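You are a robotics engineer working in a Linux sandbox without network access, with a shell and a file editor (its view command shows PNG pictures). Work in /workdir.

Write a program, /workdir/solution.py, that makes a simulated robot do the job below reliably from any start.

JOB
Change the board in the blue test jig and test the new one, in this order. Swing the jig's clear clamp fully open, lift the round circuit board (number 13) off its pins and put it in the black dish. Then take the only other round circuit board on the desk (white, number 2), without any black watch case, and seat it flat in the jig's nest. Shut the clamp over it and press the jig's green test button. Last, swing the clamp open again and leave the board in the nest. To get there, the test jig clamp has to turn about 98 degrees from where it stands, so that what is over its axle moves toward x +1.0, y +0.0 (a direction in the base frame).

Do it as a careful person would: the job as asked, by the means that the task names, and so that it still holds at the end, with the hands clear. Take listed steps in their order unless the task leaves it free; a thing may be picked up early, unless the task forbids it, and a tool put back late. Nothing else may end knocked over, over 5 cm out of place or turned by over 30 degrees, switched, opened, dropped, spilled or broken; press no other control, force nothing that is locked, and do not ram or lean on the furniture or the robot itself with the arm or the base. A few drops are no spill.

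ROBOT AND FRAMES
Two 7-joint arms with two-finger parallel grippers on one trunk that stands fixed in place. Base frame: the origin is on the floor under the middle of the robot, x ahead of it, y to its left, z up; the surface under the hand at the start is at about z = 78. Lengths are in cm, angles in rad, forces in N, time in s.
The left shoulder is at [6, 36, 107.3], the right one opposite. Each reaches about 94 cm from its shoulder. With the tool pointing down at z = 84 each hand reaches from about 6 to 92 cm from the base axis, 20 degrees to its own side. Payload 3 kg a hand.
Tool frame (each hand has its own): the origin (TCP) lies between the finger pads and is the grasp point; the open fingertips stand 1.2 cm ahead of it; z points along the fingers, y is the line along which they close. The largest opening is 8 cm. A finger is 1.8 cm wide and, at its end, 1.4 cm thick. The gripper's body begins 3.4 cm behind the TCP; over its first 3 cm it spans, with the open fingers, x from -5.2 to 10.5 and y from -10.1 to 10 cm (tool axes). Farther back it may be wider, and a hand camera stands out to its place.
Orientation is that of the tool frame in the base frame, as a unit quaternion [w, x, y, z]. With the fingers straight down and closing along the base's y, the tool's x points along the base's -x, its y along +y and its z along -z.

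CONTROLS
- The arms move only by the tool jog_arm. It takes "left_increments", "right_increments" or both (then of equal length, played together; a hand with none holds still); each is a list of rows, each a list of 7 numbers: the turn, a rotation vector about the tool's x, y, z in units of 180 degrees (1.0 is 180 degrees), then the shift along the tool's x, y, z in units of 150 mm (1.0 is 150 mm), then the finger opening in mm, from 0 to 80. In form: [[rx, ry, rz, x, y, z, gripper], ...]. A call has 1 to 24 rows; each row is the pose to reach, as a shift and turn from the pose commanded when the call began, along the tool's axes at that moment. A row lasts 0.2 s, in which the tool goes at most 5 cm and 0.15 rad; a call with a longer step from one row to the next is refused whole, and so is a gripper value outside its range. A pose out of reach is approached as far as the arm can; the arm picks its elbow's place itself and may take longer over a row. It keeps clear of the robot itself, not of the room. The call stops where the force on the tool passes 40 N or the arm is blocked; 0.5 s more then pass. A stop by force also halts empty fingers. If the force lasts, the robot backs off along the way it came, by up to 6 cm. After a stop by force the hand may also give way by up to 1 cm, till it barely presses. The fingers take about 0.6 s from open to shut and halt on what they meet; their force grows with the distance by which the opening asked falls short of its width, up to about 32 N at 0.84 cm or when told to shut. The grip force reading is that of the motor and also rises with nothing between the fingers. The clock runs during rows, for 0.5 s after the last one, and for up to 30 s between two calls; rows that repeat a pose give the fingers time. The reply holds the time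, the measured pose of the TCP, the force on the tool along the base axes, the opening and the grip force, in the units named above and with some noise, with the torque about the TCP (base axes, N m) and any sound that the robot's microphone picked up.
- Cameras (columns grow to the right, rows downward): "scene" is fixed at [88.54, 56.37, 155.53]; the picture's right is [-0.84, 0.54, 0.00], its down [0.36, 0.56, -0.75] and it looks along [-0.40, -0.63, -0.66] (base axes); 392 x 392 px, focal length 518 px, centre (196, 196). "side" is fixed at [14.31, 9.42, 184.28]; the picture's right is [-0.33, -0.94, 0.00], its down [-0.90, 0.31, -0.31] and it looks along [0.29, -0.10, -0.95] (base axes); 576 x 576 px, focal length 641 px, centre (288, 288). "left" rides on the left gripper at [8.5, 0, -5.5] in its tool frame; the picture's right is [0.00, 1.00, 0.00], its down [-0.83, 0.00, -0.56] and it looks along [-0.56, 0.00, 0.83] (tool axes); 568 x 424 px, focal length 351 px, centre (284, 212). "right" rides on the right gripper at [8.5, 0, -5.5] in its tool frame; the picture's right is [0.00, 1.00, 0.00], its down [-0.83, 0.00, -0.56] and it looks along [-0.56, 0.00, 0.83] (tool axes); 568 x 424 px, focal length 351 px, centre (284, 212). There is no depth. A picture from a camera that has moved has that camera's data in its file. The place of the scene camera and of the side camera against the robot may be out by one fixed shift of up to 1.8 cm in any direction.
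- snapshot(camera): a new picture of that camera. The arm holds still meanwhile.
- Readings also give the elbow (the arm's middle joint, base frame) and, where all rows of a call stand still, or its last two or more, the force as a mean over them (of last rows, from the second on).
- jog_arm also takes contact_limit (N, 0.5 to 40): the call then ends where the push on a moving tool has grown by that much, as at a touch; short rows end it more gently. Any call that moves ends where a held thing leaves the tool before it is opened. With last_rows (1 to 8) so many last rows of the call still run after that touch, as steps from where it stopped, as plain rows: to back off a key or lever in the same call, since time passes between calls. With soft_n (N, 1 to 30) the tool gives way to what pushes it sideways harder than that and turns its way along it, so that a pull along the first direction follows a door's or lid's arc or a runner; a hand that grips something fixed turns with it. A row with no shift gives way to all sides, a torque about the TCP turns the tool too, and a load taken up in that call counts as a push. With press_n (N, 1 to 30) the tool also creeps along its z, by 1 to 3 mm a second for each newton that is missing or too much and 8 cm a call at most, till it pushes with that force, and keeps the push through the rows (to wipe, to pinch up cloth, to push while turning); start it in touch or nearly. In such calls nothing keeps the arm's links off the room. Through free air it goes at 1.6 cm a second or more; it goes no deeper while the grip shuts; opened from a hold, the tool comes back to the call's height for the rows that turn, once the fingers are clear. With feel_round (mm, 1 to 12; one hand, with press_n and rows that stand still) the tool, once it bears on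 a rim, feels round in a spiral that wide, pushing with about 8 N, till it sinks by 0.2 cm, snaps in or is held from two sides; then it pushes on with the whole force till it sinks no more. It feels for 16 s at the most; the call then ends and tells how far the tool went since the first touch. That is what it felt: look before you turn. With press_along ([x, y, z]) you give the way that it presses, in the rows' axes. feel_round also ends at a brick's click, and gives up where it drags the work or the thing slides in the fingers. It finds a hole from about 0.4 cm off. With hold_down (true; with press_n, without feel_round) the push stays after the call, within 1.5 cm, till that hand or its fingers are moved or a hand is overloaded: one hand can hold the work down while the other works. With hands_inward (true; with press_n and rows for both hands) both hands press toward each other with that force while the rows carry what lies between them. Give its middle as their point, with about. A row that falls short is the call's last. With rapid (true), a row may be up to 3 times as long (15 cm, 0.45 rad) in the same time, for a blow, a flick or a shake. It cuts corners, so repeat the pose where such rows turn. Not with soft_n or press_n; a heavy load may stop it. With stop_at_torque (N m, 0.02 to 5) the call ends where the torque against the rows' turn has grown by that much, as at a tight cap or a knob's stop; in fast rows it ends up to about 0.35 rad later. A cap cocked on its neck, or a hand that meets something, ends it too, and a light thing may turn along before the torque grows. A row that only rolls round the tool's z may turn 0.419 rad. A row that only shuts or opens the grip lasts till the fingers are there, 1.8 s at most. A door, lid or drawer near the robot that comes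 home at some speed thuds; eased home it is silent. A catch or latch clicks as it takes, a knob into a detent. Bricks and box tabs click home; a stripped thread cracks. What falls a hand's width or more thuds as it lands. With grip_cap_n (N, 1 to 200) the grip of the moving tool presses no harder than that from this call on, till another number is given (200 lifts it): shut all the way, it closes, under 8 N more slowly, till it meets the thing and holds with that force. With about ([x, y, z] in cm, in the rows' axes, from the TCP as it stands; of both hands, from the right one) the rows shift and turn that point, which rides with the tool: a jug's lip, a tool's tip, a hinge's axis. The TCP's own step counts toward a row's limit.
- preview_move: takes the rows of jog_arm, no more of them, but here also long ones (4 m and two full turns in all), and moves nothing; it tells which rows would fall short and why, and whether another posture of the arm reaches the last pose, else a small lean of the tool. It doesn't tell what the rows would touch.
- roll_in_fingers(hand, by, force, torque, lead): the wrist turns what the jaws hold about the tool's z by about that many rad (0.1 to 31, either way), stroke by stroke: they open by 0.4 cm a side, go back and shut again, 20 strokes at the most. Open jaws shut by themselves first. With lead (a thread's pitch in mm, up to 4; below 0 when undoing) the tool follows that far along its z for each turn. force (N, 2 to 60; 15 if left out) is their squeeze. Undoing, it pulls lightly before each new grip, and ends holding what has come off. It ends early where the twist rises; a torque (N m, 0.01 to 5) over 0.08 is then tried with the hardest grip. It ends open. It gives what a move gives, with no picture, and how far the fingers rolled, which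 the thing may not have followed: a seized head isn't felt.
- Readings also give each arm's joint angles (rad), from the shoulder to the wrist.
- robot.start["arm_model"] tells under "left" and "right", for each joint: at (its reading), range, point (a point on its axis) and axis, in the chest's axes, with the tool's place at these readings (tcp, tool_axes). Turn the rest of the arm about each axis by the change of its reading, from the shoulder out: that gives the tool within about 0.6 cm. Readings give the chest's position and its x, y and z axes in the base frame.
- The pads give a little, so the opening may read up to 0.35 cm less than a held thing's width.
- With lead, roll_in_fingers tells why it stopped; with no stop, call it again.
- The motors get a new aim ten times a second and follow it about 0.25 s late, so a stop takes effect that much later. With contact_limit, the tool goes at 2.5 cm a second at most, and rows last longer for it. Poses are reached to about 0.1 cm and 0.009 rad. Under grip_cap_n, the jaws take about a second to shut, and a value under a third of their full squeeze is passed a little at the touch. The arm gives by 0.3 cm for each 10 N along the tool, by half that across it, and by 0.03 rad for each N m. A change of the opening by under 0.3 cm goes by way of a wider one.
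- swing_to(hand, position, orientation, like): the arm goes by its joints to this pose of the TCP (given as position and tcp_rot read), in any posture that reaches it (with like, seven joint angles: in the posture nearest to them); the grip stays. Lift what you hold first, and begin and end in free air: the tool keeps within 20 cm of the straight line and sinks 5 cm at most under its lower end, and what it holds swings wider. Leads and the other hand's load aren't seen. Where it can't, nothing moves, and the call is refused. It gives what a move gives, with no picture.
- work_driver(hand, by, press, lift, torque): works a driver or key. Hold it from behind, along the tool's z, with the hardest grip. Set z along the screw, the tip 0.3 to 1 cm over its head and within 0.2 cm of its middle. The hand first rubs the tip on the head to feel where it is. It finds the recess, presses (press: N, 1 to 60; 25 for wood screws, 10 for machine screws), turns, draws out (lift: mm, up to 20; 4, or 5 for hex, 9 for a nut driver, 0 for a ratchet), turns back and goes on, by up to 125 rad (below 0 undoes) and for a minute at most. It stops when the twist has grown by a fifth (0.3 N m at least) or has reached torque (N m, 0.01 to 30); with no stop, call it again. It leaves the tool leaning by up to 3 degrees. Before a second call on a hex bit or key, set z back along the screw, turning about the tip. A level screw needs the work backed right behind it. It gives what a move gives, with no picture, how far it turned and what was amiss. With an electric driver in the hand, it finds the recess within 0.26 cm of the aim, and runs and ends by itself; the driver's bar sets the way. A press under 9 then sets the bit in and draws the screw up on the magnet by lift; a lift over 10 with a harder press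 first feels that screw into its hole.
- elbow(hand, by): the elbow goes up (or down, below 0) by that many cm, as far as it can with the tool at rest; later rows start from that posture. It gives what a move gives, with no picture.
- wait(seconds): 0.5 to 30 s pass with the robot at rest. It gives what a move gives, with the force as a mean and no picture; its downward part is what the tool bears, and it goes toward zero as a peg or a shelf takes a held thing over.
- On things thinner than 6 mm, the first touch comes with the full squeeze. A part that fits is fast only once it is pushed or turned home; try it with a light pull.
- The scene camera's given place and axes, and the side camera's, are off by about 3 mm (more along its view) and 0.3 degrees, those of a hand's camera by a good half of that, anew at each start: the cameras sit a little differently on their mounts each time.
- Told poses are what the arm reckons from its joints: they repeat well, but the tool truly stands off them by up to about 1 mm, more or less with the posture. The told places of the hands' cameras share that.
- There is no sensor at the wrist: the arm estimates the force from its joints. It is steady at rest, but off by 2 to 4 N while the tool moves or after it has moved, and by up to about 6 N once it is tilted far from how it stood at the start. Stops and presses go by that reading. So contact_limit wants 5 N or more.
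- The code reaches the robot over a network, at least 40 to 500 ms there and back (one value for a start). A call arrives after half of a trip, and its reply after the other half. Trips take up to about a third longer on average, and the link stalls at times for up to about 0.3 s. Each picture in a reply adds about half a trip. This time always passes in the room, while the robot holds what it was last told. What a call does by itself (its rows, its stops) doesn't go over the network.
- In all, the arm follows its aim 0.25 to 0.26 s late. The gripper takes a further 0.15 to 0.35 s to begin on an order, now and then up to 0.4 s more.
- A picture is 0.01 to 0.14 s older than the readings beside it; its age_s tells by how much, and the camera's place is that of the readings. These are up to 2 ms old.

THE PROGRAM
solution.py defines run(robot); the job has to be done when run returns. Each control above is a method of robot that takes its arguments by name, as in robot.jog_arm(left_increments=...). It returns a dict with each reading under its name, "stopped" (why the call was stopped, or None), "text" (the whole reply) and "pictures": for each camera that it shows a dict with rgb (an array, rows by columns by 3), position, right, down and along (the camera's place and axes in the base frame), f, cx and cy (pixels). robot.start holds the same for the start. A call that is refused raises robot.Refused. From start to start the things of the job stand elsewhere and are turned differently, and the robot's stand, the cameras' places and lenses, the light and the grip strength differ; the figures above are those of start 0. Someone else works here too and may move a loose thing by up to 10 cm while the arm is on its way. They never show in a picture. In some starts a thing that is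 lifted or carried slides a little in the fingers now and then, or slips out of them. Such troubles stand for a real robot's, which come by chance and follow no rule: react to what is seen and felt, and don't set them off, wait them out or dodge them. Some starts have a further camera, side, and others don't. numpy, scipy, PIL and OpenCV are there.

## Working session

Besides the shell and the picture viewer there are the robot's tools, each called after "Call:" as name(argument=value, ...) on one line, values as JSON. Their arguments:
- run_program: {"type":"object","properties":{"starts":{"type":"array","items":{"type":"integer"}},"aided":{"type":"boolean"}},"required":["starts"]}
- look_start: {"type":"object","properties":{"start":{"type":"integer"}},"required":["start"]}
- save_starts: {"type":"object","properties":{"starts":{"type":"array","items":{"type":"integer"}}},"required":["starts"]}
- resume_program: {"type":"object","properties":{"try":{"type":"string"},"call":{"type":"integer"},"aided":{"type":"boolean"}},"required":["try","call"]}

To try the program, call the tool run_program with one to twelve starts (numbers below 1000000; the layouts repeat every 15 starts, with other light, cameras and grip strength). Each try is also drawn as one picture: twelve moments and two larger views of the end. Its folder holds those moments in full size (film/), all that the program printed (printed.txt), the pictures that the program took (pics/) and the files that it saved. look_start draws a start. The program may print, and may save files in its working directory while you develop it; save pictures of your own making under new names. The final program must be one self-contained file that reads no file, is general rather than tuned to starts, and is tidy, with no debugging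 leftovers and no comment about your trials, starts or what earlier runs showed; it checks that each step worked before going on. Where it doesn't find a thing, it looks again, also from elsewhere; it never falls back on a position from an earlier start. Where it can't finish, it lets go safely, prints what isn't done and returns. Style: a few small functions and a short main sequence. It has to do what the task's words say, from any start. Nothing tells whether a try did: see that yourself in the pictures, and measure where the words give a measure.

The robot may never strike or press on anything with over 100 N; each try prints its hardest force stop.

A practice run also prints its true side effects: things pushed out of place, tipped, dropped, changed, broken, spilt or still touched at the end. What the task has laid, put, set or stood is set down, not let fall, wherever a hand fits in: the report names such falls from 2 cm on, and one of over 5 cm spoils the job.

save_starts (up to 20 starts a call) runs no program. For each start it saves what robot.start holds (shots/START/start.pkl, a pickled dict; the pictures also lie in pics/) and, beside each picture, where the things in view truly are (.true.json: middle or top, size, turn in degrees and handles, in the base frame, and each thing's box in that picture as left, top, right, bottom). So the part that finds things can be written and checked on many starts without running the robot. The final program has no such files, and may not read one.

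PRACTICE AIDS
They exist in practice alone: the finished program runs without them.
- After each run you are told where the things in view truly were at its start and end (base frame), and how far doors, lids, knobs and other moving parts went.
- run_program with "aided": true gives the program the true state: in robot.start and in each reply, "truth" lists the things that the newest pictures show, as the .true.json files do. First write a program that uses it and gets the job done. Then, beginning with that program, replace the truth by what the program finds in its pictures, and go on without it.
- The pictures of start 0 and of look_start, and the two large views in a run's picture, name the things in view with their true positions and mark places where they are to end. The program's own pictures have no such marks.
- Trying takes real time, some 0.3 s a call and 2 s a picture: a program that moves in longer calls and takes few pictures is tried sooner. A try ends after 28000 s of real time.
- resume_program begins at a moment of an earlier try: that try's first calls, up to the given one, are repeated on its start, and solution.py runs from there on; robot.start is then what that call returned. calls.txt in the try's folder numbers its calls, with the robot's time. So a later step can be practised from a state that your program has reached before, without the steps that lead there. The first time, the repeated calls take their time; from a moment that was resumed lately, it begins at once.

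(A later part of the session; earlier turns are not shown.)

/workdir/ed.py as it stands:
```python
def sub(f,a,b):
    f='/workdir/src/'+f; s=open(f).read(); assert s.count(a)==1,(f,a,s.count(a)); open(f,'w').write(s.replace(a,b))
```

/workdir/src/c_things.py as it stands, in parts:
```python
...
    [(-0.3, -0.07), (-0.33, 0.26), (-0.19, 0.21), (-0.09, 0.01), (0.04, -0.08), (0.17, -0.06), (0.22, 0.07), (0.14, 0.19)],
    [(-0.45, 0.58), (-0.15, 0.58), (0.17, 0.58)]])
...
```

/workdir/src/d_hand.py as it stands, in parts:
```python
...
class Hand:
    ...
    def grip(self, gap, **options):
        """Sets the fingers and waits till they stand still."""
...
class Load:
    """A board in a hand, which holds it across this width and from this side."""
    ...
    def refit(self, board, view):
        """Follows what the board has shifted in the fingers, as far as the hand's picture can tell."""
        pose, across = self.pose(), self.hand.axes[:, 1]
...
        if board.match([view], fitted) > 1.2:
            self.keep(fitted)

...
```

```bash
cd /workdir && cat src/c_things.py src/d_hand.py
```

```text
# ---------------------------------------------------------------- the jig
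# Its pose is the middle of the top of the nest's ring, with x toward the clamp's hinge.

JIG_HEIGHT = 4.4
RING_RADIUS, BUTTON_RADIUS = 2.38, 0.78
FLASH, TEST, ERASE = np.array([[-8.3, 1.4, -0.03], [-8.3, -3.0, -0.03], [-8.3, -7.4, -0.03]])
DISPLAY = np.array([-5.4, -3.0, -0.5])
PANEL = np.array([[x, y, -0.5] for x, y in [(-8.3, -0.8), (-8.3, -5.2), (-11.5, 1.5), (-11.5, -7.5), (-5.4, -8.6),
                                            (-5.4, 2.6), (-2.5, -5), (-2.5, -8), (2.5, -6)]])
HINGE, KNOB, KNOB_RADIUS = np.array([3.6, 0.0, 1.2]), np.array([-6.0, 0.0, 1.7]), 0.8
SHUT, OPEN = 0.0, 100.0
SEAT = np.array([-0.06, 0.0, 0.05])
FREE_SPOT = np.array([-2.0, -7.0, 0.1])
OBSTACLES = [([-200, -200, -50], [200, 200, -JIG_HEIGHT - 0.3]), ([-15.7, -11, -5], [5.3, 5, -0.3]),
             ([3.4, -3.8, 0], [9, 3.8, 5.8]), ([4.6, -3.8, 0], [9, 3.8, 8.6])]


def spin(points, step):
    """Poses at each of the points, in every yaw."""
    return np.array([[*point, yaw, 0, 0] for point in points for yaw in np.arange(-180, 180, step)]).reshape(-1, 6)


def ranked(fits, least):
    """The distinct poses that score more than least, the best first."""
    poses = [pose for pose, score in sorted(fits, key=lambda fit: -fit[1]) if score > least]
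    return [pose for i, pose in enumerate(poses) if all(apart(pose, other) > 3 for other in poses[:i])]


def jig_likeness(view, poses):
    """How clearly the three coloured buttons and the lit display stand out from an evenly dark panel."""
    def stands_out(image, points, usual):
        panel = np.quantile(view.at(place(poses, PANEL), image), 0.85, axis=-1)
        return np.clip(view.at(place(poses, points), image).mean(axis=-1) - panel, 0, None) / usual

    spot = 0.5 * circle(6)
    parts = [stands_out(view.green, TEST + spot, 0.5), stands_out(view.yellow, FLASH + spot, 0.8),
             stands_out(view.light, ERASE + spot, 1.0),
             stands_out(view.green, DISPLAY + line([0, -3.5, 0], [0, 3.5, 0], 14), 0.3)]
    return np.min(parts, axis=0) + 0.2 * np.mean(parts, axis=0)


def jig_candidates(view):
    poses = spin(view.blobs(view.green, DESK_Z + JIG_HEIGHT, 0.8, 25), 3)
    if not len(poses):
        return []
    poses[:, :3] = place(poses, -TEST)
    pose, score = maximise(lambda rows: jig_likeness(view, rows), poses[np.argmax(jig_likeness(view, poses))],
                           [0.5, 0.5, 0, 4], 6)
    return ranked([(pose, score)], 0.6)


def fit_jig(views, guess, buttons=(FLASH, TEST, ERASE)):
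    """The pose that puts the rims of the ring and the buttons on edges, or None; without buttons the yaw is kept."""
    normals = np.vstack([circle(60)] + [circle(20)] * len(buttons))
    rims = np.vstack([RING_RADIUS * circle(60)] + [button + BUTTON_RADIUS * circle(20) for button in buttons])

    def contrast(view, poses, reach):
        edges = view.edge(place(poses, rims - normals / 100), place(poses, rims + normals / 100), view.value, reach)
        return edges * view.sees(place(poses, rims), 2)

    pose = guess
    for reach, spread, rounds, trials in ((3, [0.6, 0.6, 0.5, 4], 6, 600), (1, [0.15, 0.15, 0.3, 1], 14, 160)):
        pose, _ = maximise(lambda rows: sum(support(contrast(view, rows, reach)) for view in views),
                           pose, spread if buttons else spread[:3], rounds, trials)
    return pose if np.mean(contrast(views[0], pose, 1.5)[:60] > 8) > 0.7 else None


def clamp_angle(view, jig):
    """The clamp's angle, from the bright edges of its clear plate and the outline of its dark knob."""
    def likeness(angle):
        def ridge(a, b):
            points = place(jig, HINGE + line(a, b, 20) @ turn('y', angle).T)
            aside = np.cross(points - view.origin, points[-1] - points[0])
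            aside *= 0.33 / np.linalg.norm(aside, axis=1, keepdims=True)
            left, middle, right = (view.at(points + side * aside, view.light) for side in (-1, 0, 1))
            return support(middle - np.maximum(left, right))

        knob = place(jig, HINGE + turn('y', angle) @ KNOB)
        outline = KNOB_RADIUS * circle(24)[:, :2] @ np.linalg.svd([knob - view.origin])[2][1:]
        inside, outside = (view.at(knob + size * outline, view.light) for size in (0.8, 1.2))
        sides = np.mean([ridge([-2.5, y, 0], [-6.7, y, 0]) for y in (-2.8, 2.8)])
        return ridge([-6.9, -2.6, 0], [-6.9, 2.6, 0]) + sides + support(outside - inside)

    return max(np.arange(-4, 108, 0.5), key=likeness)


def read_display(view, jig):
    """What the display says, or None."""
    down, across = np.meshgrid(np.linspace(0.85, -0.85, 32), np.linspace(4.0, -4.0, 160), indexing='ij')
    text = view.at(place(jig, DISPLAY + np.stack([down, across, 0 * down], axis=-1).reshape(-1, 3))).reshape(down.shape)

    def cropped(image):
        x, y, width, height = cv2.boundingRect(np.uint8(image >= image.min() / 2 + image.max() / 2))
        return cv2.GaussianBlur(cv2.resize(np.float32(image[y:y + height, x:x + width]), (96, 16)), (0, 0), 1.2).ravel()

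    def likeness(words):
        drawn = cv2.putText(np.zeros((90, 700), np.uint8), words, (10, 70), cv2.FONT_HERSHEY_SIMPLEX, 2, 255, 9)
        return np.corrcoef(cropped(text), cropped(drawn))[0, 1]

    words = max(('READY', 'LID OPEN', 'NO BOARD', 'TEST 2', 'PASS', 'FAIL'), key=likeness)
    return words if likeness(words) > 0.35 else None


# ---------------------------------------------------------------- the boards
# A board's pose is the middle of the top of its disc, with x along the battery toward its taped end.

BOARD_RADIUS = 1.75
BOARD_LEVELS = DESK_Z + 0.8, DESK_Z + JIG_HEIGHT
BATTERY_LENGTH, BATTERY_WIDTH, BATTERY_HEIGHT, TAPE_LENGTH = 2.82, 1.44, 0.43, 0.6


def trace(strokes, count):
    """Points spread along strokes on top of the battery, and the normals to the left of them."""
    corners = [np.column_stack([stroke, np.full(len(stroke), BATTERY_HEIGHT)]) for stroke in strokes]
    runs = [line(a, b, count) for stroke in corners for a, b in zip(stroke, stroke[1:])]
    normals = np.vstack([np.cross(UP, np.gradient(run, axis=0)) for run in runs])
    return np.vstack(runs), normals / np.linalg.norm(normals, axis=1, keepdims=True)


class Face:
    """One side of a board; contrast gives the strength of each of its outlines in a picture."""

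    def match(self, views, poses, reach=1.3):
        return np.mean([sum(map(support, self.contrast(view, poses, reach))) for view in views], axis=0)

    def fit(self, views, guess, ways):
        """The pose, searched for in the given ways, that best puts outlines and marks where the pictures have them."""
        pose, _ = maximise(lambda rows: self.match(views, rows, 1.7), guess, ways, 5, 300)
        return maximise(lambda rows: self.match(views, rows, 1.0), pose, 0.3 * np.array(ways), 11, 120)[0]


class Board(Face):
    """A white disc under a battery that has amber tape round one end, a dark seam along each side and a number on it."""

    def __init__(self, name, battery, ink, number):
        self.name, self.battery, self.ink = name, np.array([*battery, 0.0]), ink
        front, half = BATTERY_LENGTH / 2, BATTERY_WIDTH / 2
        back = front - TAPE_LENGTH
        self.tape = trace([np.add(battery, [[back, -half], [back, half], [front, half], [front, -half], [back, -half]])], 7)
        self.seams = trace([np.add(battery, [[-1.25, side], [0.5, side]]) for side in (-half, half)], 12)
        self.number = trace(number, 3)

    def likeness(self, view, poses):
        """How much a place looks like a white disc with a strip of amber at one end of it; 1 or more is a match."""
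        tape = place(poses, self.battery + line([1.1, -0.6, BATTERY_HEIGHT], [1.1, 0.6, BATTERY_HEIGHT], 5))
        disc = place(poses, np.vstack([1.4 * circle(12, 50, 310), 0.6 * circle(6, 70, 290)]))
        yellow, amber = view.at(disc, view.yellow), view.at(tape, view.yellow)
        taped = np.quantile(amber, 0.3, axis=-1) - np.quantile(yellow, 0.85, axis=-1)
        hue = view.at(tape, view.green).mean(axis=-1) / np.maximum(amber.mean(axis=-1), 0.1)
        tint = np.quantile(np.hypot(yellow, view.at(disc, view.green)), 0.75, axis=-1)
        light = np.quantile(view.at(disc, view.light), 0.2, axis=-1)
        rim, beyond = (np.log(view.at(place(poses, radius * circle(24)), view.rgb) + 15) for radius in (1.45, 2.15))
        outline = np.quantile(np.abs(rim - beyond).max(axis=-1), 0.25, axis=-1)
        parts = np.array([taped / 0.25, (0.35 - np.abs(hue + 0.32)) / 0.17, (0.35 - tint) / 0.17, (light + 1.5) / 0.6])
        return parts.min(axis=0).clip(None, 1) + 0.1 * (parts.clip(None, 3) - 1).sum(axis=0) + np.minimum(outline, 0.4)

    def contrast(self, view, poses, reach):
        """Contrast along the tape's outline, the seams, the number and the disc's rim."""
        def darkness(points, normals):
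            left, middle, right = (view.at(place(poses, points + side * reach * normals), view.light) for side in (-0.12, 0, 0.12))
            return np.minimum(left, right) - middle

        first = np.atleast_2d(poses)[0]
        points, normals = self.tape
        shows_wall = (normals @ ((view.origin - first[:3]) @ axes_of(first)) > 0) & (normals[:, 0] > -0.5)
        points = points - 0.28 * np.outer(shows_wall, UP)
        tape = view.edge(place(poses, points - normals / 100), place(poses, points + normals / 100), view.yellow, reach)
        inner, outer = (place(poses, (BOARD_RADIUS + side) * circle(60)) for side in (-0.01, 0.01))
        rim = np.maximum(view.edge(inner, outer, view.light, reach), 0) - view.edge(inner, outer, view.yellow, reach)
        return tape, darkness(*self.seams), darkness(*self.number), rim

    def is_at(self, view, pose):
        """Tells whether a close picture shows a board with this number at the pose."""
        tape, _, number, rim = map(support, self.contrast(view, pose, 1.3))
        return tape > 0.42 and number > self.ink and rim > 0.33 and self.likeness(view, pose) > 1.1

    def candidates(self, view, near=np.zeros(2), within=np.inf):
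        """Places within a distance of near that look like the board, the likeliest first."""
        def by_tape(poses):
            return np.concatenate([place(poses, -self.battery - [1.1, 0, BATTERY_HEIGHT]), poses[..., 3:]], axis=-1)

        def likeness(poses):
            return self.likeness(view, by_tape(poses))

        def aligned(pose):
            ways = [maximise(lambda rows: self.match([view], by_tape(rows), 2), pose + [0, 0, 0, yaw, 0, 0], [0.4, 0.4, 0, 45], 3, 400)
                    for yaw in (0, 180)]
            return by_tape(max(ways, key=lambda way: way[1])[0])

        rough = []
        for level in BOARD_LEVELS:
            tapes = view.blobs(view.yellow, level + BATTERY_HEIGHT, 0.55, 2000)
            poses = spin(tapes[np.linalg.norm(tapes[:, :2] - near[:2], axis=1) < within][:300], 15)
            if len(poses):
                scores = likeness(poses).reshape(-1, 24)
                best = poses.reshape(-1, 24, 6)[np.arange(len(scores)), scores.argmax(axis=1)]
                rough += [maximise(likeness, pose, [0.3, 0.3, 0, 15], 4, 60) for pose in best[np.argsort(-scores.max(axis=1))[:16]]]
        fits = [self.fit([view], pose, lying(view, pose, 0.7)) for pose in (aligned(pose) for pose, score in rough if score > 0.7)]
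        return ranked([(pose, self.match([view], pose) + self.likeness(view, pose) / 2) for pose in fits], 1.85)


class Underside(Face):
    """Either board when it lies upside down: a black disc in a pale ring."""

    def contrast(self, view, poses, reach):
        def outward(radius, z):
            inner, outer = (place(poses, (radius + side) * circle(48) + z * UP) for side in (-0.01, 0.01))
            return view.edge(outer, inner, view.light, reach)

        return outward(1.2, -0.25), np.abs(outward(BOARD_RADIUS, -0.1))

    def is_at(self, view, pose):
        disc, ring = (view.at(place(pose, radius * circle(32) - 0.2 * UP), view.light) for radius in (0.9, 1.5))
        inner, outer = map(support, self.contrast(view, pose, 1.3))
        return np.quantile(ring, 0.3) - np.quantile(disc, 0.7) > 0.3 and inner > 0.5 and outer > 0.4

    def candidates(self, view, near, within):
        spots = [spot for level in BOARD_LEVELS for spot in view.blobs(-view.light, level, 1.2, 300)]
        poses = [np.array([*spot, 0, 0, 180]) for spot in spots if apart(spot, near) < within]
        fits = [self.fit([view], pose, np.diag([0.6, 0.6, 0.6, 0, 35, 35])) for pose in poses]
        return ranked([(pose, self.match([view], pose)) for pose in fits if self.is_at(view, pose)], 0)


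def lying(view, pose, depth):
    """The ways in which a level board may differ from a guess: across the desk, along the line of sight, in yaw."""
    ray = (pose[:3] - view.origin) / np.linalg.norm(pose[:3] - view.origin)
    return [[0.3, 0, 0, 0], [0, 0.3, 0, 0], [*depth * ray, 0], [*0.4 * heading(pose[3] - 90), 20]]


def is_level(pose):
    return abs(axes_of(pose)[2, 2]) > 0.98


def is_upside_down(pose):
    return axes_of(pose)[2, 2] < 0


OLD = Board('old board', (0.01, -0.3), 0.2, [
    [(-0.48, -0.14), (-0.01, -0.16)],
    [(-0.46, -0.32), (-0.44, -0.45), (-0.34, -0.58), (-0.25, -0.55), (-0.22, -0.45), (-0.15, -0.52), (-0.04, -0.57),
     (0.02, -0.5), (-0.04, -0.38)]])
NEW = Board('new board', (0.1, 0.105), 0.27, [
    [(-0.3, -0.07), (-0.33, 0.26), (-0.19, 0.21), (-0.09, 0.01), (0.04, -0.08), (0.17, -0.06), (0.22, 0.07), (0.14, 0.19)],
    [(-0.45, 0.58), (-0.15, 0.58), (0.17, 0.58)]])
UNDERSIDE = Underside()


# ---------------------------------------------------------------- the dish
# Its pose is the middle of its rim.

DISH_RADIUS, DISH_HEIGHT = 4.4, 2.0


def dish_likeness(view, poses):
    """How clearly a black disc of the dish's size stands out, all round, from what lies about it."""
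    def sample(points):
        return np.log(view.at(place(poses, points), view.value) + 15)

    inside = np.quantile(sample(np.vstack([radius * circle(20) for radius in (2.9, 3.8)])), 0.7, axis=-1)
    contrast = sample(5.2 * circle(36)) - np.maximum(sample(3.8 * circle(36)), inside[..., None])
    return support(np.minimum(contrast, 0.5)) / 0.7


def dish_candidates(view):
    points = desk_grid(DESK_Z + DISH_HEIGHT, 0.8)
    scores = dish_likeness(view, spin(points.reshape(-1, 3), 360)).reshape(points.shape[:2]) * view.sees(points, 15)
    return ranked(zip(spin(points[peaks(scores)], 360), scores[peaks(scores)]), 0.75)


def fit_dish(view, near):
    """The pose of the dish, if the picture shows its rim all round within a hand's breadth of near."""
    def contrast(poses, reach):
        inner, outer = (place(poses, (DISH_RADIUS + side) * circle(72)) for side in (-0.01, 0.01))
        return view.edge(outer, inner, np.log(view.value + 15), reach)

    for guess in dish_candidates(view):
        pose, _ = maximise(lambda rows: support(contrast(rows, 3)), guess, [0.8, 0.8], 8)
        if apart(pose, near) < 14 and np.quantile(contrast(pose, 4), 0.25) > 0.2:
            return pose
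    return None


# ---------------------------------------------------------------- the hands

TRAVEL_Z = DESK_Z + 17.0
ELBOW_UP = [0.0, -0.37, 0.0, 2.49, 0.0, 1.02, 0.0]


class Unfinished(Exception):
    """The job cannot go on."""


def leaning(yaw, lean):
    """Tool axes with the fingers down and the wrist leaning back from the heading yaw, toward the camera."""
    return turn('z', yaw) @ turn('y', -lean) @ DOWN


def above(position, axes, distance):
    """A tool pose backed off from the given one, so that the camera sees the place where the fingers will be."""
    return position + distance * axes @ [-0.31, 0.0, -0.95], axes


class Hand:
    def __init__(self, robot, name):
        self.robot, self.name, self.side = robot, name, 1 if name == 'left' else -1
        self.read(robot.start)
        self.gap = min(self.opening, 8.0)
        self.camera = camera_place(robot.start['pictures'][name], self.opening)
        self.load = None

    def read(self, reply):
        w, x, y, z = reply[self.name + '_tcp_rot']
        self.position = np.array(reply[self.name + '_position'], float)
        self.axes = Rotation.from_quat([x, y, z, w]).as_matrix()
        self.opening = reply[self.name + '_finger_gap']
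        self.twisted = abs(reply[self.name + '_joint angles'][2]) > 0.6

    def rows(self, poses):
        rows = [[*Rotation.from_matrix(self.axes.T @ axes).as_rotvec() / np.pi,
                 *(position - self.position) @ self.axes / 15, 10 * self.gap] for position, axes in poses]
        return {self.name + '_increments': np.array(rows).tolist()}

    def reaches(self, position, axes):
        """Tells whether the arm could come down on this pose from where it is."""
        reply = self.robot.preview_move(**self.rows([above(position, axes, 8), (position, axes)]))
        return f'{self.name} hand would fall short' not in reply

    def follow(self, poses, **options):
        """Goes through the poses, one row each; tells whether the hand got there."""
        for first in range(0, len(poses), 24):
            reply = self.robot.jog_arm(**self.rows(poses[first:first + 24]), **options)
            self.read(reply)
            position, axes = poses[:first + 24][-1]
            turned = Rotation.from_matrix(self.axes.T @ axes).magnitude()
            if reply['stopped'] or np.linalg.norm(position - self.position) > 0.7 or turned > 0.025:
                return False
        return True

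    def path(self, position, axes, step):
        """Poses along the straight line to this one."""
        swing = Rotation.from_matrix(self.axes.T @ axes).as_rotvec()
        count = int(max(np.linalg.norm(position - self.position) / step, np.linalg.norm(swing) / 0.12)) + 1
        return [(self.position + share * (position - self.position), self.axes @ Rotation.from_rotvec(share * swing).as_matrix())
                for share in np.arange(1, count + 1) / count]

    def move(self, position, axes=None, step=3.5, rest=2, **options):
        """Goes in a straight line, gently with a load, and rests there; tells whether the hand got there."""
        poses = self.path(position, self.axes if axes is None else axes, min(step, 1.5) if self.load else step)
        return self.follow(poses + poses[-1:] * rest, **options)

    def rise(self, height):
        return self.move(self.position + height * UP, step=1.0)

    def descend(self, position, axes):
        """Comes down on a pose in short stages, each making up for what the last missed; stops at a touch."""
        return all(self.move(position + height * UP, axes, step=0.6, contact_limit=8) for height in (1.5, 1.0, 0.5, 0.0))

    def settle(self):
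        """Presses down lightly and feels round till what the hand holds sinks home."""
        self.move(self.position, press_n=5, feel_round=2, press_along=(-UP @ self.axes).tolist())

    def travel(self, position, axes):
        """Goes up, across above the things on the desk, and down."""
        way = []
        if apart(position, self.position) > 8 or np.trace(self.axes.T @ axes) < 2.5:
            if position[2] < TRAVEL_Z - 0.5:
                way.insert(0, (np.append(position[:2], TRAVEL_Z), axes))
            if self.position[2] < TRAVEL_Z - 0.5:
                way.insert(0, (np.append(self.position[:2], TRAVEL_Z), None))
        last = {'contact_limit': 10} if position[2] < TRAVEL_Z - 3 else {}
        return all(self.move(*pose) for pose in way) and self.move(position, axes, **last)

    def grip(self, gap, **options):
        """Sets the fingers and waits till they stand still."""
        self.gap = gap
        for _ in range(4):
            before = self.opening
            self.move(self.position, rest=4, **options)
            if abs(self.opening - gap) < 0.08 or abs(self.opening - before) < 0.03:
                break

    def pinch(self, width, force):
        """Shuts the fingers; tells whether something of this width is between them."""
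        self.grip(0, grip_cap_n=force)
        return abs(self.opening - width) < 0.25

    def let_go(self):
        """Opens the fingers just enough, and lifts them clear."""
        self.grip(min(self.opening + 0.45, 8.0))
        self.load = None
        self.rise(4.0)

    def view(self):
        return View(self.robot.snapshot(camera=self.name)['pictures'][self.name], self.position + self.axes @ self.camera)

    def look(self, target, distance, yaw=0.0, elevation=None):
        """A picture of the target, taken along the heading yaw: steeply near the trunk, less so far from it."""
        axes = leaning(yaw, 56 - (elevation or np.interp(np.hypot(*target[:2]), [30, 80], [80, 60])))
        self.gap = self.gap if self.load else 8.0
        self.travel(target[:3] - axes @ (CAMERA_PLACE + distance * CAMERA_AXES[2]), axes)
        return self.view()

    def park(self):
        """Takes an empty hand out of the way, and untwists its arm there."""
        aside = np.array([48.0, 36.0 * self.side, DESK_Z + 28])
        if self.load:
            return
        if np.linalg.norm(self.position - aside) > 2:
            self.travel(aside, DOWN)
        if self.twisted and self.position[2] > aside[2] - 5:
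            self.read(self.robot.swing_to(hand=self.name, position=aside.tolist(), orientation=[0, 0, 1, 0], like=ELBOW_UP))


# ---------------------------------------------------------------- holding a board

STEEP, LOW = 12.0, 3.5
LEAN = 21
CARRY_Z = DESK_Z + JIG_HEIGHT + 2.6
BOARD_GRIP_N = 15
RIM_DEPTH = 0.5
FINGER_EDGE = np.array([0.9, 0.0, 1.2])
HAND_OUTLINE = np.array([[x, y, 1.2] for x in (-0.9, 0.9) for y in (-3, 3)]
                        + [[x, y, z] for x, z in ((9.9, -4.7), (-5.2, -3.4)) for y in (-3, 0, 3)]
                        + [[x, y, -3.4] for x in (-2.5, 2.5) for y in range(-10, 11, 2)])


def clashes(position, axes, jig):
    """Tells whether a part of a hand at this pose would meet the desk, the jig or its open clamp."""
    outline = (position + HAND_OUTLINE @ axes.T - jig[:3]) @ axes_of(jig)
    return any(np.all((outline > low) & (outline < high), axis=1).any() for low, high in OBSTACLES)


class Grip:
    """A way to hold a board by its battery with the fingers' lowest edges, clear of its other parts."""

    def __init__(self, side, edge, width, handicap, lean):
        self.side, self.edge, self.width, self.handicap, self.lean = side, np.array([*edge, 0.14]), width, handicap, lean

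    def tool_pose(self, board, pose):
        axes = axes_of(pose) @ leaning(self.side, self.lean)
        return place(pose, board.battery + self.edge) - axes @ FINGER_EDGE, axes


def grips(hand, board, pose, jig):
    """For each side of the battery that the hand can reach, the most upright grip; the handiest comes first."""
    found = []
    for way in ((180, (-0.32, 0), BATTERY_WIDTH, 0), (0, (-1.1, 0), BATTERY_WIDTH, 40),
                (-90, (0, 0.62), BATTERY_LENGTH, 40), (90, (0, -0.62), BATTERY_LENGTH, 40)):
        leans = [Grip(*way, lean) for lean in (LEAN, LEAN + 5, LEAN + 11)]
        found += [grip for grip in leans if not clashes(*grip.tool_pose(board, pose), jig)][:1]
    found.sort(key=lambda grip: abs(wrap(pose[3] + grip.side - jig[3])) + grip.handicap)
    return (grip for grip in found if hand.reaches(*grip.tool_pose(board, pose)))


def rim_grips(hand, pose, jig):
    """Tool poses with the fingers straight down on both sides of a board's rim, across a diameter that lies level."""
    normal = axes_of(pose)[:, 2]
    yaws = jig[3] + np.array([0, 45, -45, 90]) if is_level(pose) else [wrap(np.degrees(np.arctan2(normal[1], normal[0])), 180)]
    ways = [(pose[:3] + (FINGER_EDGE[2] - RIM_DEPTH) * UP, leaning(yaw, 0)) for yaw in yaws]
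    return ((position, axes) for position, axes in ways if not clashes(position + 0.6 * UP, axes, jig) and hand.reaches(position, axes))


class Load:
    """A board in a hand, which holds it across this width and from this side."""

    def __init__(self, hand, pose, width, side):
        self.hand, self.width, self.side = hand, width, side
        self.taken_at = hand.position, hand.axes
        self.keep(pose)

    def keep(self, pose):
        self.offset, self.axes = (pose[:3] - self.hand.position) @ self.hand.axes, self.hand.axes.T @ axes_of(pose)

    def pose(self):
        angles = Rotation.from_matrix(self.hand.axes @ self.axes).as_euler('ZYX', degrees=True)
        return np.append(self.hand.position + self.hand.axes @ self.offset, angles)

    def refit(self, board, view):
        """Follows what the board has shifted in the fingers, as far as the hand's picture can tell."""
        pose, across = self.pose(), self.hand.axes[:, 1]
        fitted = board.fit([view], pose, [[*0.15 * across, 0], [0, 0, 0.25, 0], [0, 0, 0, 3]])
        LOG('refit', (fitted - pose)[:3] @ axes_of(pose), fitted[3] - pose[3], np.array([*map(support, board.contrast(view, fitted, 1.3))]))
        if board.match([view], fitted) > 1.2:
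            self.keep(fitted)

    def level_at(self, target, yaw):
        """The tool's pose that holds the board level at the target, with the hand on the heading yaw."""
        axes = turn('z', yaw - self.side) @ self.axes.T
        return target - axes @ self.offset, axes

    def carry(self, position, axes, jig):
        """Goes just over the jig's height, so that a board that slips has not far to fall; higher only round the clamp."""
        hand = self.hand
        if self.pose()[2] < CARRY_Z - 0.3 and not hand.rise(CARRY_Z - self.pose()[2]):
            return False
        blocked = any(clashes(*pose, jig) for pose in hand.path(position, axes, 1.0))
        return (hand.travel if blocked else hand.move)(position, axes)

    def put_back(self):
        if self.hand.travel(*above(*self.taken_at, LOW)):
            self.hand.descend(*self.taken_at)
        self.hand.let_go()
```

```bash
cd /workdir && cat src/e_find.py
```

```text
# ---------------------------------------------------------------- finding things

SURVEY = [np.array([x, y, DESK_Z + 2]) for x in (72.0, 42.0) for y in (-30.0, 0.0, 30.0)]


class Bench:
    """Both hands, and where the things were last seen."""

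    def __init__(self, robot):
        self.robot = robot
        self.hands = [Hand(robot, 'left'), Hand(robot, 'right')]
        self.cameras = [name for name in ('side', 'scene') if name in robot.start['pictures']]
        self.seen = {}
        self.nest_view = None

    def hand_for(self, point):
        """The hand that carries something, else the one on the point's side; the other one makes way."""
        hand, other = sorted(self.hands, key=lambda hand: (not hand.load, hand.side * point[1] < 0))
        other.park()
        if hand.twisted:
            hand.park()
        return hand

    def leads(self, name, candidates):
        """Places to look at: where the thing was last, then what the fixed cameras and a survey of the desk suggest."""
        if name in self.seen:
            yield self.seen[name]
        for yaw in (0, 25):
            for hand in self.hands:
                hand.park()
            views = [View(self.robot.snapshot(camera=camera)['pictures'][camera]) for camera in self.cameras]
            found = [candidates(view) for view in views]
            yield from (poses[rank] for rank in range(2) for poses in found if rank < len(poses))
            for spot in SURVEY:
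                yield from candidates(self.hand_for(spot).look(spot, 30, yaw if spot[1] <= 0 else -yaw))[:1]

    def find(self, name, candidates, examine):
        """The thing's pose, the hand that looks at it and that hand's picture."""
        for lead in self.leads(name, candidates):
            hand = self.hand_for(lead)
            pose, view = examine(hand, lead)
            LOG('find', name, lead, pose, T('circuit board') if 'board' in name else '')
            if pose is not None:
                self.seen[name] = pose
                return pose, hand, view
        raise Unfinished(f'the {name} is nowhere to be seen')

    def jig(self):
        def examine(hand, lead):
            for _ in range(3):
                view = hand.look(place(lead, [-0.5, -1.5, 0]), 22, lead[3], 61)
                found = jig_candidates(view)
                if not found:
                    break
                if apart(found[0], lead) < 1.5 and abs(wrap(found[0][3] - lead[3])) < 6:
                    return fit_jig([view], found[0]), view
                lead = found[0]
            return None, None

        return self.find('jig', jig_candidates, examine)

    def view_nest(self, hand):
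        """Keeps a picture of the nest, taken along the way on which this hand brings a board down."""
        jig = self.seen['jig']
        hand.travel(*above(jig[:3] + 1.6 * UP, leaning(jig[3], LEAN), STEEP))
        self.nest_view = hand.view()

    def dish(self):
        def examine(hand, lead):
            view = hand.look(lead, 26)
            return fit_dish(view, lead), view

        return self.find('dish', dish_candidates, examine)

    def board(self, board):
        """A board that has been in a hand may also lie upside down near where it left the fingers."""
        def examine(hand, lead):
            first = hand.look(np.append(lead[:2], DESK_Z + 3), 25)
            guesses = [(board, guess) for guess in board.candidates(first, lead, 14)[:2]]
            for face, guess in guesses + upside_down(first, lead):
                grip = next(grips(hand, board, guess, self.seen['jig']), None) if face is board else None
                over = grip and hand.travel(*above(*grip.tool_pose(board, guess), STEEP))
                view = hand.view() if over else hand.look(guess, 19, 0, 85)
                pose = face.fit([first, view], guess, lying(first, guess, 1.5))
                pose = face.fit([first, view], pose, np.diag([0.3, 0.3, 0.8, 10, 25, 25]))
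                LOG('  guess', guess, pose, pose[4:], np.array([*map(support, face.contrast(view, pose, 1.3))]))
                if face.is_at(view, pose):
                    return pose, view
            return None, None

        def upside_down(view, lead):
            if board.name not in self.seen or apart(lead, self.seen[board.name]) > 14:
                return []
            return [(UNDERSIDE, guess) for guess in UNDERSIDE.candidates(view, self.seen[board.name], 12)[:2]]

        return self.find(board.name, board.candidates, examine)
```

```bash
cd /workdir && cat src/f_job.py src/z_dev.py
```

```text
# ---------------------------------------------------------------- the job

TRIES = 12


def attempts(what):
    yield from range(TRIES)
    raise Unfinished(f'{TRIES} tries to {what} failed')


def swing_clamp(bench, goal):
    """Swings the clamp by its knob till it is seen to stand at the goal, SHUT or OPEN; gives what the display says then."""
    def on_knob(angle):
        axes = leaning(jig[3], 15 - 0.25 * angle)
        return place(jig, HINGE + turn('y', angle) @ KNOB) - 0.35 * axes[:, 2], axes

    for _ in attempts('swing the clamp'):
        jig, hand, view = bench.jig()
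        angle = clamp_angle(view, jig)
        LOG('clamp', angle, read_display(view, jig))
        angle = SHUT if angle < 3 else OPEN if angle > 94 else angle
        if angle == goal:
            return read_display(view, jig)
        position, axes = on_knob(angle)
        hand.gap = 3.5
        if hand.travel(position + 4 * UP, axes) and hand.descend(position, axes):
            if hand.pinch(2 * KNOB_RADIUS, 4):
                end = goal + 1.5 * np.sign(goal - angle)
                hand.follow([on_knob(step) for step in [*np.linspace(angle, end, 23)[1:], end, end]])
            hand.grip(3.0)
        hand.rise(5.0)


def pick_board(bench, board, pose, hand, steep):
    """Takes a board by its battery, from another side if something stops the hand; hand.load tells whether that worked."""
    for grip in grips(hand, board, pose, bench.seen['jig']):
        hand.gap = grip.width + 0.9
        if not hand.travel(*above(*grip.tool_pose(board, pose), LOW)):
            continue
        low = hand.view()
        pose = board.fit([steep, low], pose, lying(steep, pose, 0.7))
        pose = board.fit([steep, low], pose, np.diag([0.15, 0.15, 0.15, 2, 8, 8]))
        LOG('pick', grip.side, grip.lean, pose, pose[4:], np.array([*map(support, board.contrast(low, pose, 1.3))]))
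        if board.match([low], pose) < 1.0:
            return
        position, axes = grip.tool_pose(board, pose)
        hand.descend(position, axes)
        arrived = np.linalg.norm(hand.position - position) < 0.25
        if arrived and hand.pinch(grip.width, BOARD_GRIP_N):
            hand.load = Load(hand, board, grip, pose)
        else:
            hand.grip(grip.width + 0.9)
        LOG('grip', arrived, bool(hand.load), hand.opening, hand.position - position)
        hand.rise(2.6)
        if arrived:
            return


def lay_in_dish(bench, hand):
    """Lowers the held board into the dish as far as the fingers fit."""
    load, expected = hand.load, bench.seen['dish']
    yaws = hand.side * np.array([0, -45, -90, 45, 90])
    yaw = next((yaw for yaw in yaws if hand.reaches(*load.level_at(expected[:3], yaw))), 0)
    if not load.carry(*above(*load.level_at(expected[:3], yaw), 4.0), bench.seen['jig']):
        return
    dish = fit_dish(hand.view(), expected)
    LOG('dish', dish)
    if dish is None:
        bench.dish()
    elif apart(dish, expected) > 1.5:
        bench.seen['dish'] = dish
    elif hand.move(*load.level_at(dish[:3] + UP, yaw)):
        hand.move(*load.level_at(dish[:3] - 0.1 * UP, yaw), step=0.2, contact_limit=6)
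        hand.let_go()


def lay_in_nest(bench, hand):
    """Measures the ring and the held board with the same camera, and lowers the one into the other."""
    load, jig = hand.load, bench.seen['jig']
    if not load.carry(*above(*load.level_at(jig[:3], jig[3]), LOW), jig):
        return
    low = hand.view()
    jig = fit_jig([low, bench.nest_view], jig, buttons=())
    if jig is None:
        bench.jig()
        bench.view_nest(hand)
        return
    load.refit(low)
    hand.descend(*load.level_at(place(jig, SEAT) + 0.4 * UP, jig[3]))
    LOG('over nest', hand.name, jig, load.pose() - jig)
    if load.pose()[2] < jig[2] + 1.0:
        hand.settle()
        LOG('nest', load.pose() - jig)
        hand.let_go()


def transfer(bench, board, found, lay):
    """Picks the board up where it was found and lays it down; notes where it left the fingers."""
    pick_board(bench, board, *found)
    hand = found[1]
    load = hand.load
    for _ in attempts(f'lay the {board.name} down'):
        if hand.load and not hand.pinch(load.grip.width, BOARD_GRIP_N):
            hand.load = None
        if not hand.load:
            return
        lay(bench, hand)
        bench.seen[board.name] = load.pose()


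def open_clamp(bench):
    return swing_clamp(bench, OPEN)


def move_old_board(bench):
    bench.seen[OLD.name] = bench.seen['jig']
    for _ in attempts('put the old board in the dish'):
        dish = bench.dish()[0]
        found = bench.board(OLD)
        if apart(found[0], dish) < DISH_RADIUS - BOARD_RADIUS:
            return
        transfer(bench, OLD, found, lay_in_dish)


def seat_new_board(bench):
    """The jig says LID OPEN in place of NO BOARD only when a board lies flat on its pins."""
    for _ in attempts('seat the new board'):
        found = bench.board(NEW)
        bench.view_nest(found[1])
        transfer(bench, NEW, found, lay_in_nest)
        if apart(bench.seen[NEW.name], bench.seen['jig']) < 3:
            jig, _, view = bench.jig()
            LOG('check', read_display(view, jig), T('circuit board')[-1:], NEW.fit([view], np.append(jig[:3] + 0.1 * UP, bench.seen[NEW.name][3:]), [0.3, 0.3, 0, 5]) - jig)
            if read_display(view, jig) == 'LID OPEN':
                return


def clamp_new_board(bench):
    """The jig says READY only when its clamp is shut on a board."""
    for _ in attempts('shut the clamp on the new board'):
        if swing_clamp(bench, SHUT) == 'READY':
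            return
        open_clamp(bench)
        seat_new_board(bench)


def press_test(bench):
    for attempt in attempts('press the test button'):
        jig, hand, view = bench.jig()
        words = read_display(view, jig)
        LOG('test', words)
        if words in ('TEST 2', 'PASS', 'FAIL'):
            bench.robot.wait(seconds=5)
            return
        if words == 'READY':
            position, axes = place(jig, TEST) + FINGER_EDGE[2] * UP, leaning(jig[3], 0)
            hand.gap = 0
            if hand.travel(position + 4 * UP, axes) and hand.descend(position + 0.4 * UP, axes):
                hand.move(position - min(0.22 + 0.08 * attempt, 0.5) * UP, step=0.25, rest=1, contact_limit=15)
            hand.rise(3.0)


def release_new_board(bench):
    if open_clamp(bench) != 'LID OPEN':
        seat_new_board(bench)


STEPS = [('open the clamp', open_clamp),
         ('put the old board in the dish', move_old_board),
         ('seat the new board', seat_new_board),
         ('shut the clamp', clamp_new_board),
         ('press the test button', press_test),
         ('open the clamp again', release_new_board)]


def run(robot):
    bench = Bench(robot)
    for done, (_, step) in enumerate(STEPS):
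        try:
            step(bench)
        except (Unfinished, robot.Refused) as trouble:
            print(f'Stopped: {trouble}. Not done:', '; '.join(name for name, _ in STEPS[done:]))
            break
    for hand in bench.hands:
        if hand.load:
            hand.load.put_back()
        hand.park()


import pickle, time
REC=[]; TRUTH=[None]
np.set_printoptions(precision=2,suppress=True,linewidth=200)
def T(name,key='centre'):
    return [(t.get(key,t.get('top')),t.get('yaw'),t.get('tilt',t.get('now'))) for t in (TRUTH[0] or []) if t['name']==name]
def LOG(*a):
    f=lambda x: ('%.2f'%x if isinstance(x,(float,np.floating)) else np.array2string(x[:4],precision=2,suppress_small=True).replace('  ',' ') if isinstance(x,np.ndarray) else '['+' '.join(map(f,x))+']' if isinstance(x,list) else str(x))
    LOGS.append('#%d t=%.0f '%(len(REC),CLOCK[0])+' '.join(map(f,a)))
SLIP=globals().get("SLIP",[0,0]); RNG=np.random.default_rng(); LOGS=[]; CLOCK=[0]
class Spy:
    def __init__(s,robot): s.r=robot; s.start=robot.start; s.Refused=robot.Refused; s.last=robot.start
    def jog_arm(s,**k):
        import sys
        f=sys._getframe(1); names=[]
        while f: names.append(f.f_code.co_name); f=f.f_back
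        key=[n for n in k if n.endswith('increments')][0]; rows=np.array(k[key]); slip=False
        if SLIP[0]>0 and 'carry' in names and 'put_back' not in names:
            w,x,y,z=s.last[key.replace('increments','tcp_rot')]; A=Rotation.from_quat([x,y,z,w]).as_matrix()
            lat=np.linalg.norm((rows[:,3:6]@A.T*15)[:,:2],axis=1); hit=np.nonzero((np.diff(lat,prepend=0)>0.5)&(RNG.random(len(lat))<SLIP[1]))[0]
            if len(hit) and hit[0]+4<=len(rows):
                rows=rows[:hit[0]+4]; rows[hit[0]:,6]=10*s.last[key.replace('increments','finger_gap')]+8; k[key]=rows.tolist(); slip=True; SLIP[0]-=1
        r=s.r.jog_arm(**k)
        if slip: r=dict(r,stopped='EMULATED SLIP')
        s.last=r; CLOCK[0]=r['clock']; TRUTH[0]=r.get('truth')
        if r['stopped']: LOG('  STOP',r['stopped'][:90])
        for l in r['text'].split('\n'):
            if l.startswith('heard') or 'short' in l[:200]: LOG('  ',l[:120])
        return r
    def snapshot(s,camera):
        import sys
        r=s.r.snapshot(camera=camera); TRUTH[0]=r.get('truth')
        f=sys._getframe(1); tag=[]
        while f and len(tag)<5: tag.append(f.f_code.co_name); f=f.f_back
        REC.append(dict(pic=r['pictures'][camera],cam=camera,truth=r.get('truth'),tag='<'.join(t for t in tag if t not in('view','look','run','<module>')),
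            last={k:v for k,v in s.last.items() if k not in('pictures','text','truth','arm_model')}))
        return r
    def __getattr__(s,n): return getattr(s.r,n)
_run=run
def run(robot):
    try: _run(Spy(robot))
    finally: open('log.txt','w').write('\n'.join(LOGS)+'\n'); pickle.dump(dict(rec=REC,start={k:v for k,v in robot.start.items()}),open('rec.pkl','wb'))
```

```bash
cd /workdir && python3 - <<'E'
from ed import sub
sub('f_job.py','Load(hand, board, grip, pose)','Load(hand, pose, grip.width, grip.side)')
sub('f_job.py','load.grip.width','load.width')
sub('f_job.py','load.refit(low)','load.refit(NEW, low)')
E
cat vt.py; cat exp/slip.py; ls exp runs | tr '\n' ' '; cat t24.py; cat t25.py
```

```text
from tools import *
import glob
for f in sorted(glob.glob('src/[a-c]_*.py')): exec(open(f).read())
def show(view,pts=(),centre=None,half=60,scale=6,g=0.6):
    im=gamma(np.clip(view.rgb,0,255),g)
    c=np.round(view.pixels(np.array(centre,float))).astype(int)
    M=np.array([[scale,0,(half-c[0])*scale],[0,scale,(half-c[1])*scale]],float)
    im=cv2.warpAffine(im,M,(2*half*scale,)*2,flags=cv2.INTER_CUBIC)
    for k,P in enumerate(pts):
        col=[(0,255,0),(255,0,255),(0,255,255),(255,255,0),(255,0,0)][k%5]
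        for q in view.pixels(np.array(P,float).reshape(-1,3)):
            q=M@[q[0],q[1],1]; cv2.circle(im,(int(q[0]*8),int(q[1]*8)),10,col,-1,cv2.LINE_AA,3)
    return im
def topview(view,centre,half=3,s=0.012,yaw=0,g=0.6):
    n=int(2*half/s); u,v=np.meshgrid((np.arange(n)-n/2)*s,(np.arange(n)-n/2)*s)
    X=np.array(centre,float)+u[...,None]*heading(yaw)-v[...,None]*heading(yaw+90)
    uv=view.pixels(X).astype(np.float32)
    return gamma(np.clip(cv2.remap(view.rgb,uv,None,cv2.INTER_CUBIC),0,255),g)
class Rec(dict):
    def __missing__(s,k):
        if k=='v': return View(s['pic'],s['o'])
        raise KeyError(k)
def load(run):
    d=pickle.load(open(f'runs/{run}/rec.pkl','rb')); st=d['start']
    sh={c:camera_place(st['pictures'][c],st[c+'_finger_gap']) for c in ('left','right')}
    d['rec']=[Rec(r) for r in d['rec']]
    for r in d['rec']:
        c=r['cam']; o=None
        if c in sh:
            w,x,y,z=r['last'][c+'_tcp_rot']; r['A']=Rotation.from_quat([x,y,z,w]).as_matrix(); r['P']=np.array(r['last'][c+'_position']); o=r['P']+r['A']@sh[c]
        r['o']=o
    return d['rec']
def tr(r,name): return [t for t in r['truth'] if t['name']==name]
np.set_printoptions(precision=2,suppress=True,linewidth=200)
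BOARDS={'old board':OLD,'new board':NEW}
def rgb(r,g=0.7): return gamma(np.clip(r['v'].rgb,0,255),g)

SLIP=[7,0.09]
TRIES=12
exp: collect.py drift.py feel.py prev.py probe.py seat.py slip.py  runs: 002_start0 003_start0 004_start0 005_start0 006_start0 007_start0 008_start0 009_start0 009_start1 009_start3 009_start9 010_start0 011_start0 012_start0 013_start0 014_start0 015_start1 015_start4 015_start9 016_start0 016_start5 017_start0 018_start1 018_start4 018_start9 019_start4 020_start4 021_start2 021_start9 022_start4 023_start3 023_start5 023_start6 023_start7 024_start3 024_start7 025_start10 025_start11 025_start8 025_start9 026_start10 027_start10 027_start12 027_start13 028_start0 028_start10 028_start14 from vt import *
np.set_printoptions(precision=3)
for run in ('013_start0','015_start1','015_start4','015_start9','016_start5'):
    d=pickle.load(open(f'runs/{run}/rec.pkl','rb')); R=d['rec']; st=d['start']
    for cam in('left','right'):
        M=[];y=[];rt=[];As=[]
        for r in R:
            if r['cam']!=cam: continue
            l=r['last']; w,x,yy,z=l[cam+'_tcp_rot']; A=Rotation.from_quat([x,yy,z,w]).as_matrix()
            C=np.array([r['pic'][k] for k in('right','down','along')])
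            M.append(np.c_[A,np.eye(3)]); y.append(r['pic']['position']-np.array(l[cam+'_position'])-A@CAMERA_PLACE); As.append(A)
            rt.append(np.degrees(Rotation.from_matrix(CAMERA_AXES.T@C@A).as_rotvec()))
        if len(M)<5: continue
        Y=np.array(y); M=np.vstack(M); rt=np.array(rt); As=np.array(As)
        sol=np.linalg.lstsq(M,Y.ravel(),rcond=None)[0]
        Yt=np.einsum('ni,nij->nj',Y,As); rb=np.einsum('nij,nj->ni',As,rt)
        print(run,cam,len(Y),'base',Y.mean(0),Y.std(0),'tool std',Yt.std(0),'rot tool',rt.mean(0),rt.std(0),'base',rb.std(0),'shift',camera_shift(st['pictures'][cam],8.0)@CAMERA_AXES)
from vt import *
import time
for s in range(0,15):
    st=start(s); T=[t for t in alltruth(s) if t['name']=='parts dish'][0]['centre']; out=[]
    for c in('side','scene'):
        t=time.time(); C=dish_candidates(View(st['pictures'][c])); out.append((c,['%.1f'%apart(p,np.array(T)) for p in C],'%.1fs'%(time.time()-t)))
    print(s,out)
```

View /workdir/start0/pics/000_side.png

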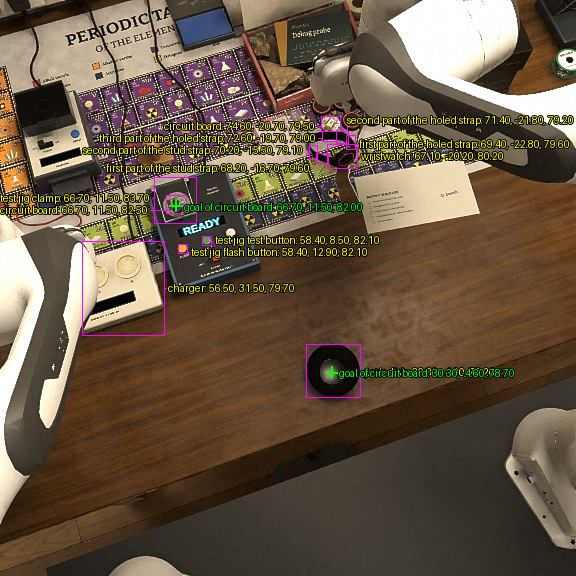

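```bash
cd /workdir && ls -t *.py | head -5; for f in $(ls -t t*.py | head -2); do echo "# $f"; cat $f; done; cat tools.py | head -50
```

```text
t1.py
t4.py
solution.py
t5.py
t6.py
# t1.py
from vt import *
import time
for run,k,idx in (('028_start14',1,(20,73,49)),('028_start10',0,(15,16,24)),('028_start0',1,(56,118,117)),('027_start10',0,(12,25,28)),('027_start13',1,(51,84,106))):
    R=load(run)
    for j in idx:
        v=R[j]['v']; t=[t for t in tr(R[j],'circuit board') if t['tilt']>100]
        if not t: continue
        t=t[0]; p=np.r_[t['centre'],0,0,180]; t0=time.time()
        f,_=maximise(lambda r:UNDERSIDE.match([v],r,1.5),p,[.5,.5,.3,0,45,45],12,600)
        disc, ring = (v.at(place(f, radius * circle(32) - 0.2 * UP), v.light) for radius in (0.9, 1.5))
        C=UNDERSIDE.candidates(v,p,12)
        print(run,j,t['centre'],t['tilt'],'best',f,np.array([*map(support,UNDERSIDE.contrast(v,f,1.3)),np.quantile(ring, 0.3) - np.quantile(disc, 0.7)]),round(time.time()-t0,1))
        for c in C[:4]: print('     ',c,round(UNDERSIDE.match([v],c),2))
# t4.py
from vt import *
import re,os,sys
rows=[]
for run in sorted(os.listdir('runs')):
    if int(run[:3])<23 or not os.path.exists(f'runs/{run}/rec.pkl') or run.startswith('026'): continue
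    R=load(run); L=open(f'runs/{run}/log.txt').read().split('\n')
    for k,l in enumerate(L):
        if ' guess ' not in l: continue
        n=int(l[1:].split()[0])-1; A=[np.array(a.split(),float) for a in re.findall(r'\[([^]]*)\]',l)]
        p=np.r_[A[1],A[2] if len(A)==4 else [0,0]]
        name=next(re.search('find (old|new)',m).group(1) for m in L[k:] if re.search('find (old|new)',m))
        b=OLD if name=='old' else NEW; r=R[n]; v=r['v']
        B=tr(r,'circuit board'); d=[np.linalg.norm(np.array(t['centre'])-p[:3]) for t in B]
        lab='false'
        if d and min(d)<1.2:
            t=B[int(np.argmin(d))]; dy=abs(wrap(t['yaw']+(180 if name=='old' else 220)-p[3])); lab='true' if dy<10 and (len(B)<2 or int(np.argmin(d))==(name=='new')) else 'other'
        rows.append((lab,name,run,n,p,np.r_[[*map(support,b.contrast(v,p,1.3))],b.likeness(v,p[None])],np.linalg.norm(v.origin-p[:3])))
pickle.dump(rows,open('isat.pkl','wb'))
for name in('old','new'):
  for lab in('true','other','false'):
    X=np.array([r[5] for r in rows if r[0]==lab and r[1]==name])
    if len(X): print(name,lab,len(X),'min',X.min(0),'q10',np.quantile(X,.1,axis=0),'max',X.max(0))
for r in rows:
    if (r[0]=='false' and r[5][0]>0.3 and r[5][2]>0.2 and r[5][4]>0.7) or (r[0]=='true' and (r[5][4]<1.3 or r[5][0]<0.5)): print(*r[:4],r[4].round(1),r[5],round(r[6]))
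import json,pickle,numpy as np,cv2
def truth(s):
    return json.load(open(f'shots/{s}/pics/000_scene.true.json'))['things']
def alltruth(s):
    import glob
    out={}
    for f in glob.glob(f'shots/{s}/pics/*.true.json'):
        for t in json.load(open(f))['things']:
            c=t.get('centre',t.get('top'))
            out[(t['name'],tuple(c))]=t
    return list(out.values())
def start(s): return pickle.load(open(f'shots/{s}/start.pkl','rb'))
def loadpic(path):
    p=json.load(open(path.replace('.png','.json')))
    for k in ('position','right','down','along'): p[k]=np.array(p[k])
    p['rgb']=cv2.imread(path)[...,::-1].copy()
    return p
def montage(paths,out,cols=2,scale=1.0,crop=None):
    ims=[]
    for p in paths:
        im=cv2.imread(p) if isinstance(p,str) else p[...,::-1].copy()
        if crop: im=im[crop[1]:crop[3],crop[0]:crop[2]]
        im=cv2.resize(im,None,fx=scale,fy=scale,interpolation=cv2.INTER_CUBIC if scale>1 else cv2.INTER_AREA)
        if isinstance(p,str): cv2.putText(im,'/'.join(p.split('/')[-3::2]),(3,12),0,0.4,(0,255,255),1)
        ims.append(im)
    h=max(i.shape[0] for i in ims); w=max(i.shape[1] for i in ims)
    ims=[np.pad(i,((0,h-i.shape[0]),(0,w-i.shape[1]),(0,0))) for i in ims]
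    while len(ims)%cols: ims.append(np.zeros_like(ims[0]))
    cv2.imwrite(out,np.vstack([np.hstack(ims[i:i+cols]) for i in range(0,len(ims),cols)]))
def proj(p,X):
    d=np.asarray(X,float)-p['position']; z=d@p['along']
    return np.stack([p['cx']+p['f']*(d@p['right'])/z, p['cy']+p['f']*(d@p['down'])/z],-1)
def ortho(p,o,a,b,n=600,s=0.04):
    u,v=np.meshgrid((np.arange(n)-n/2)*s,(np.arange(n)-n/2)*s)
    X=np.array(o,float)+u[...,None]*np.array(a,float)+v[...,None]*np.array(b,float)
    uv=(proj(p,X)-0.5).astype(np.float32)
    return cv2.remap(p['rgb'],uv[...,0],uv[...,1],cv2.INTER_CUBIC)
def grid(im,s,step=1.0,col=(0,255,255)):
    im=im.copy(); n=im.shape[0]; o=im.copy()
    k=int(n/2*s/step)
    for i in range(-k,k+1):
        c=int(round(n/2+i*step/s)); cc=(255,0,0) if i==0 else col
        cv2.line(o,(c,0),(c,n),cc,1); cv2.line(o,(0,c),(n,c),cc,1)
    return cv2.addWeighted(im,0.75,o,0.25,0)
def gamma(im,g=0.6): return (255*(im/255.)**g).astype(np.uint8)
def rec(run): return pickle.load(open(f'runs/{run}/rec.pkl','rb'))
```

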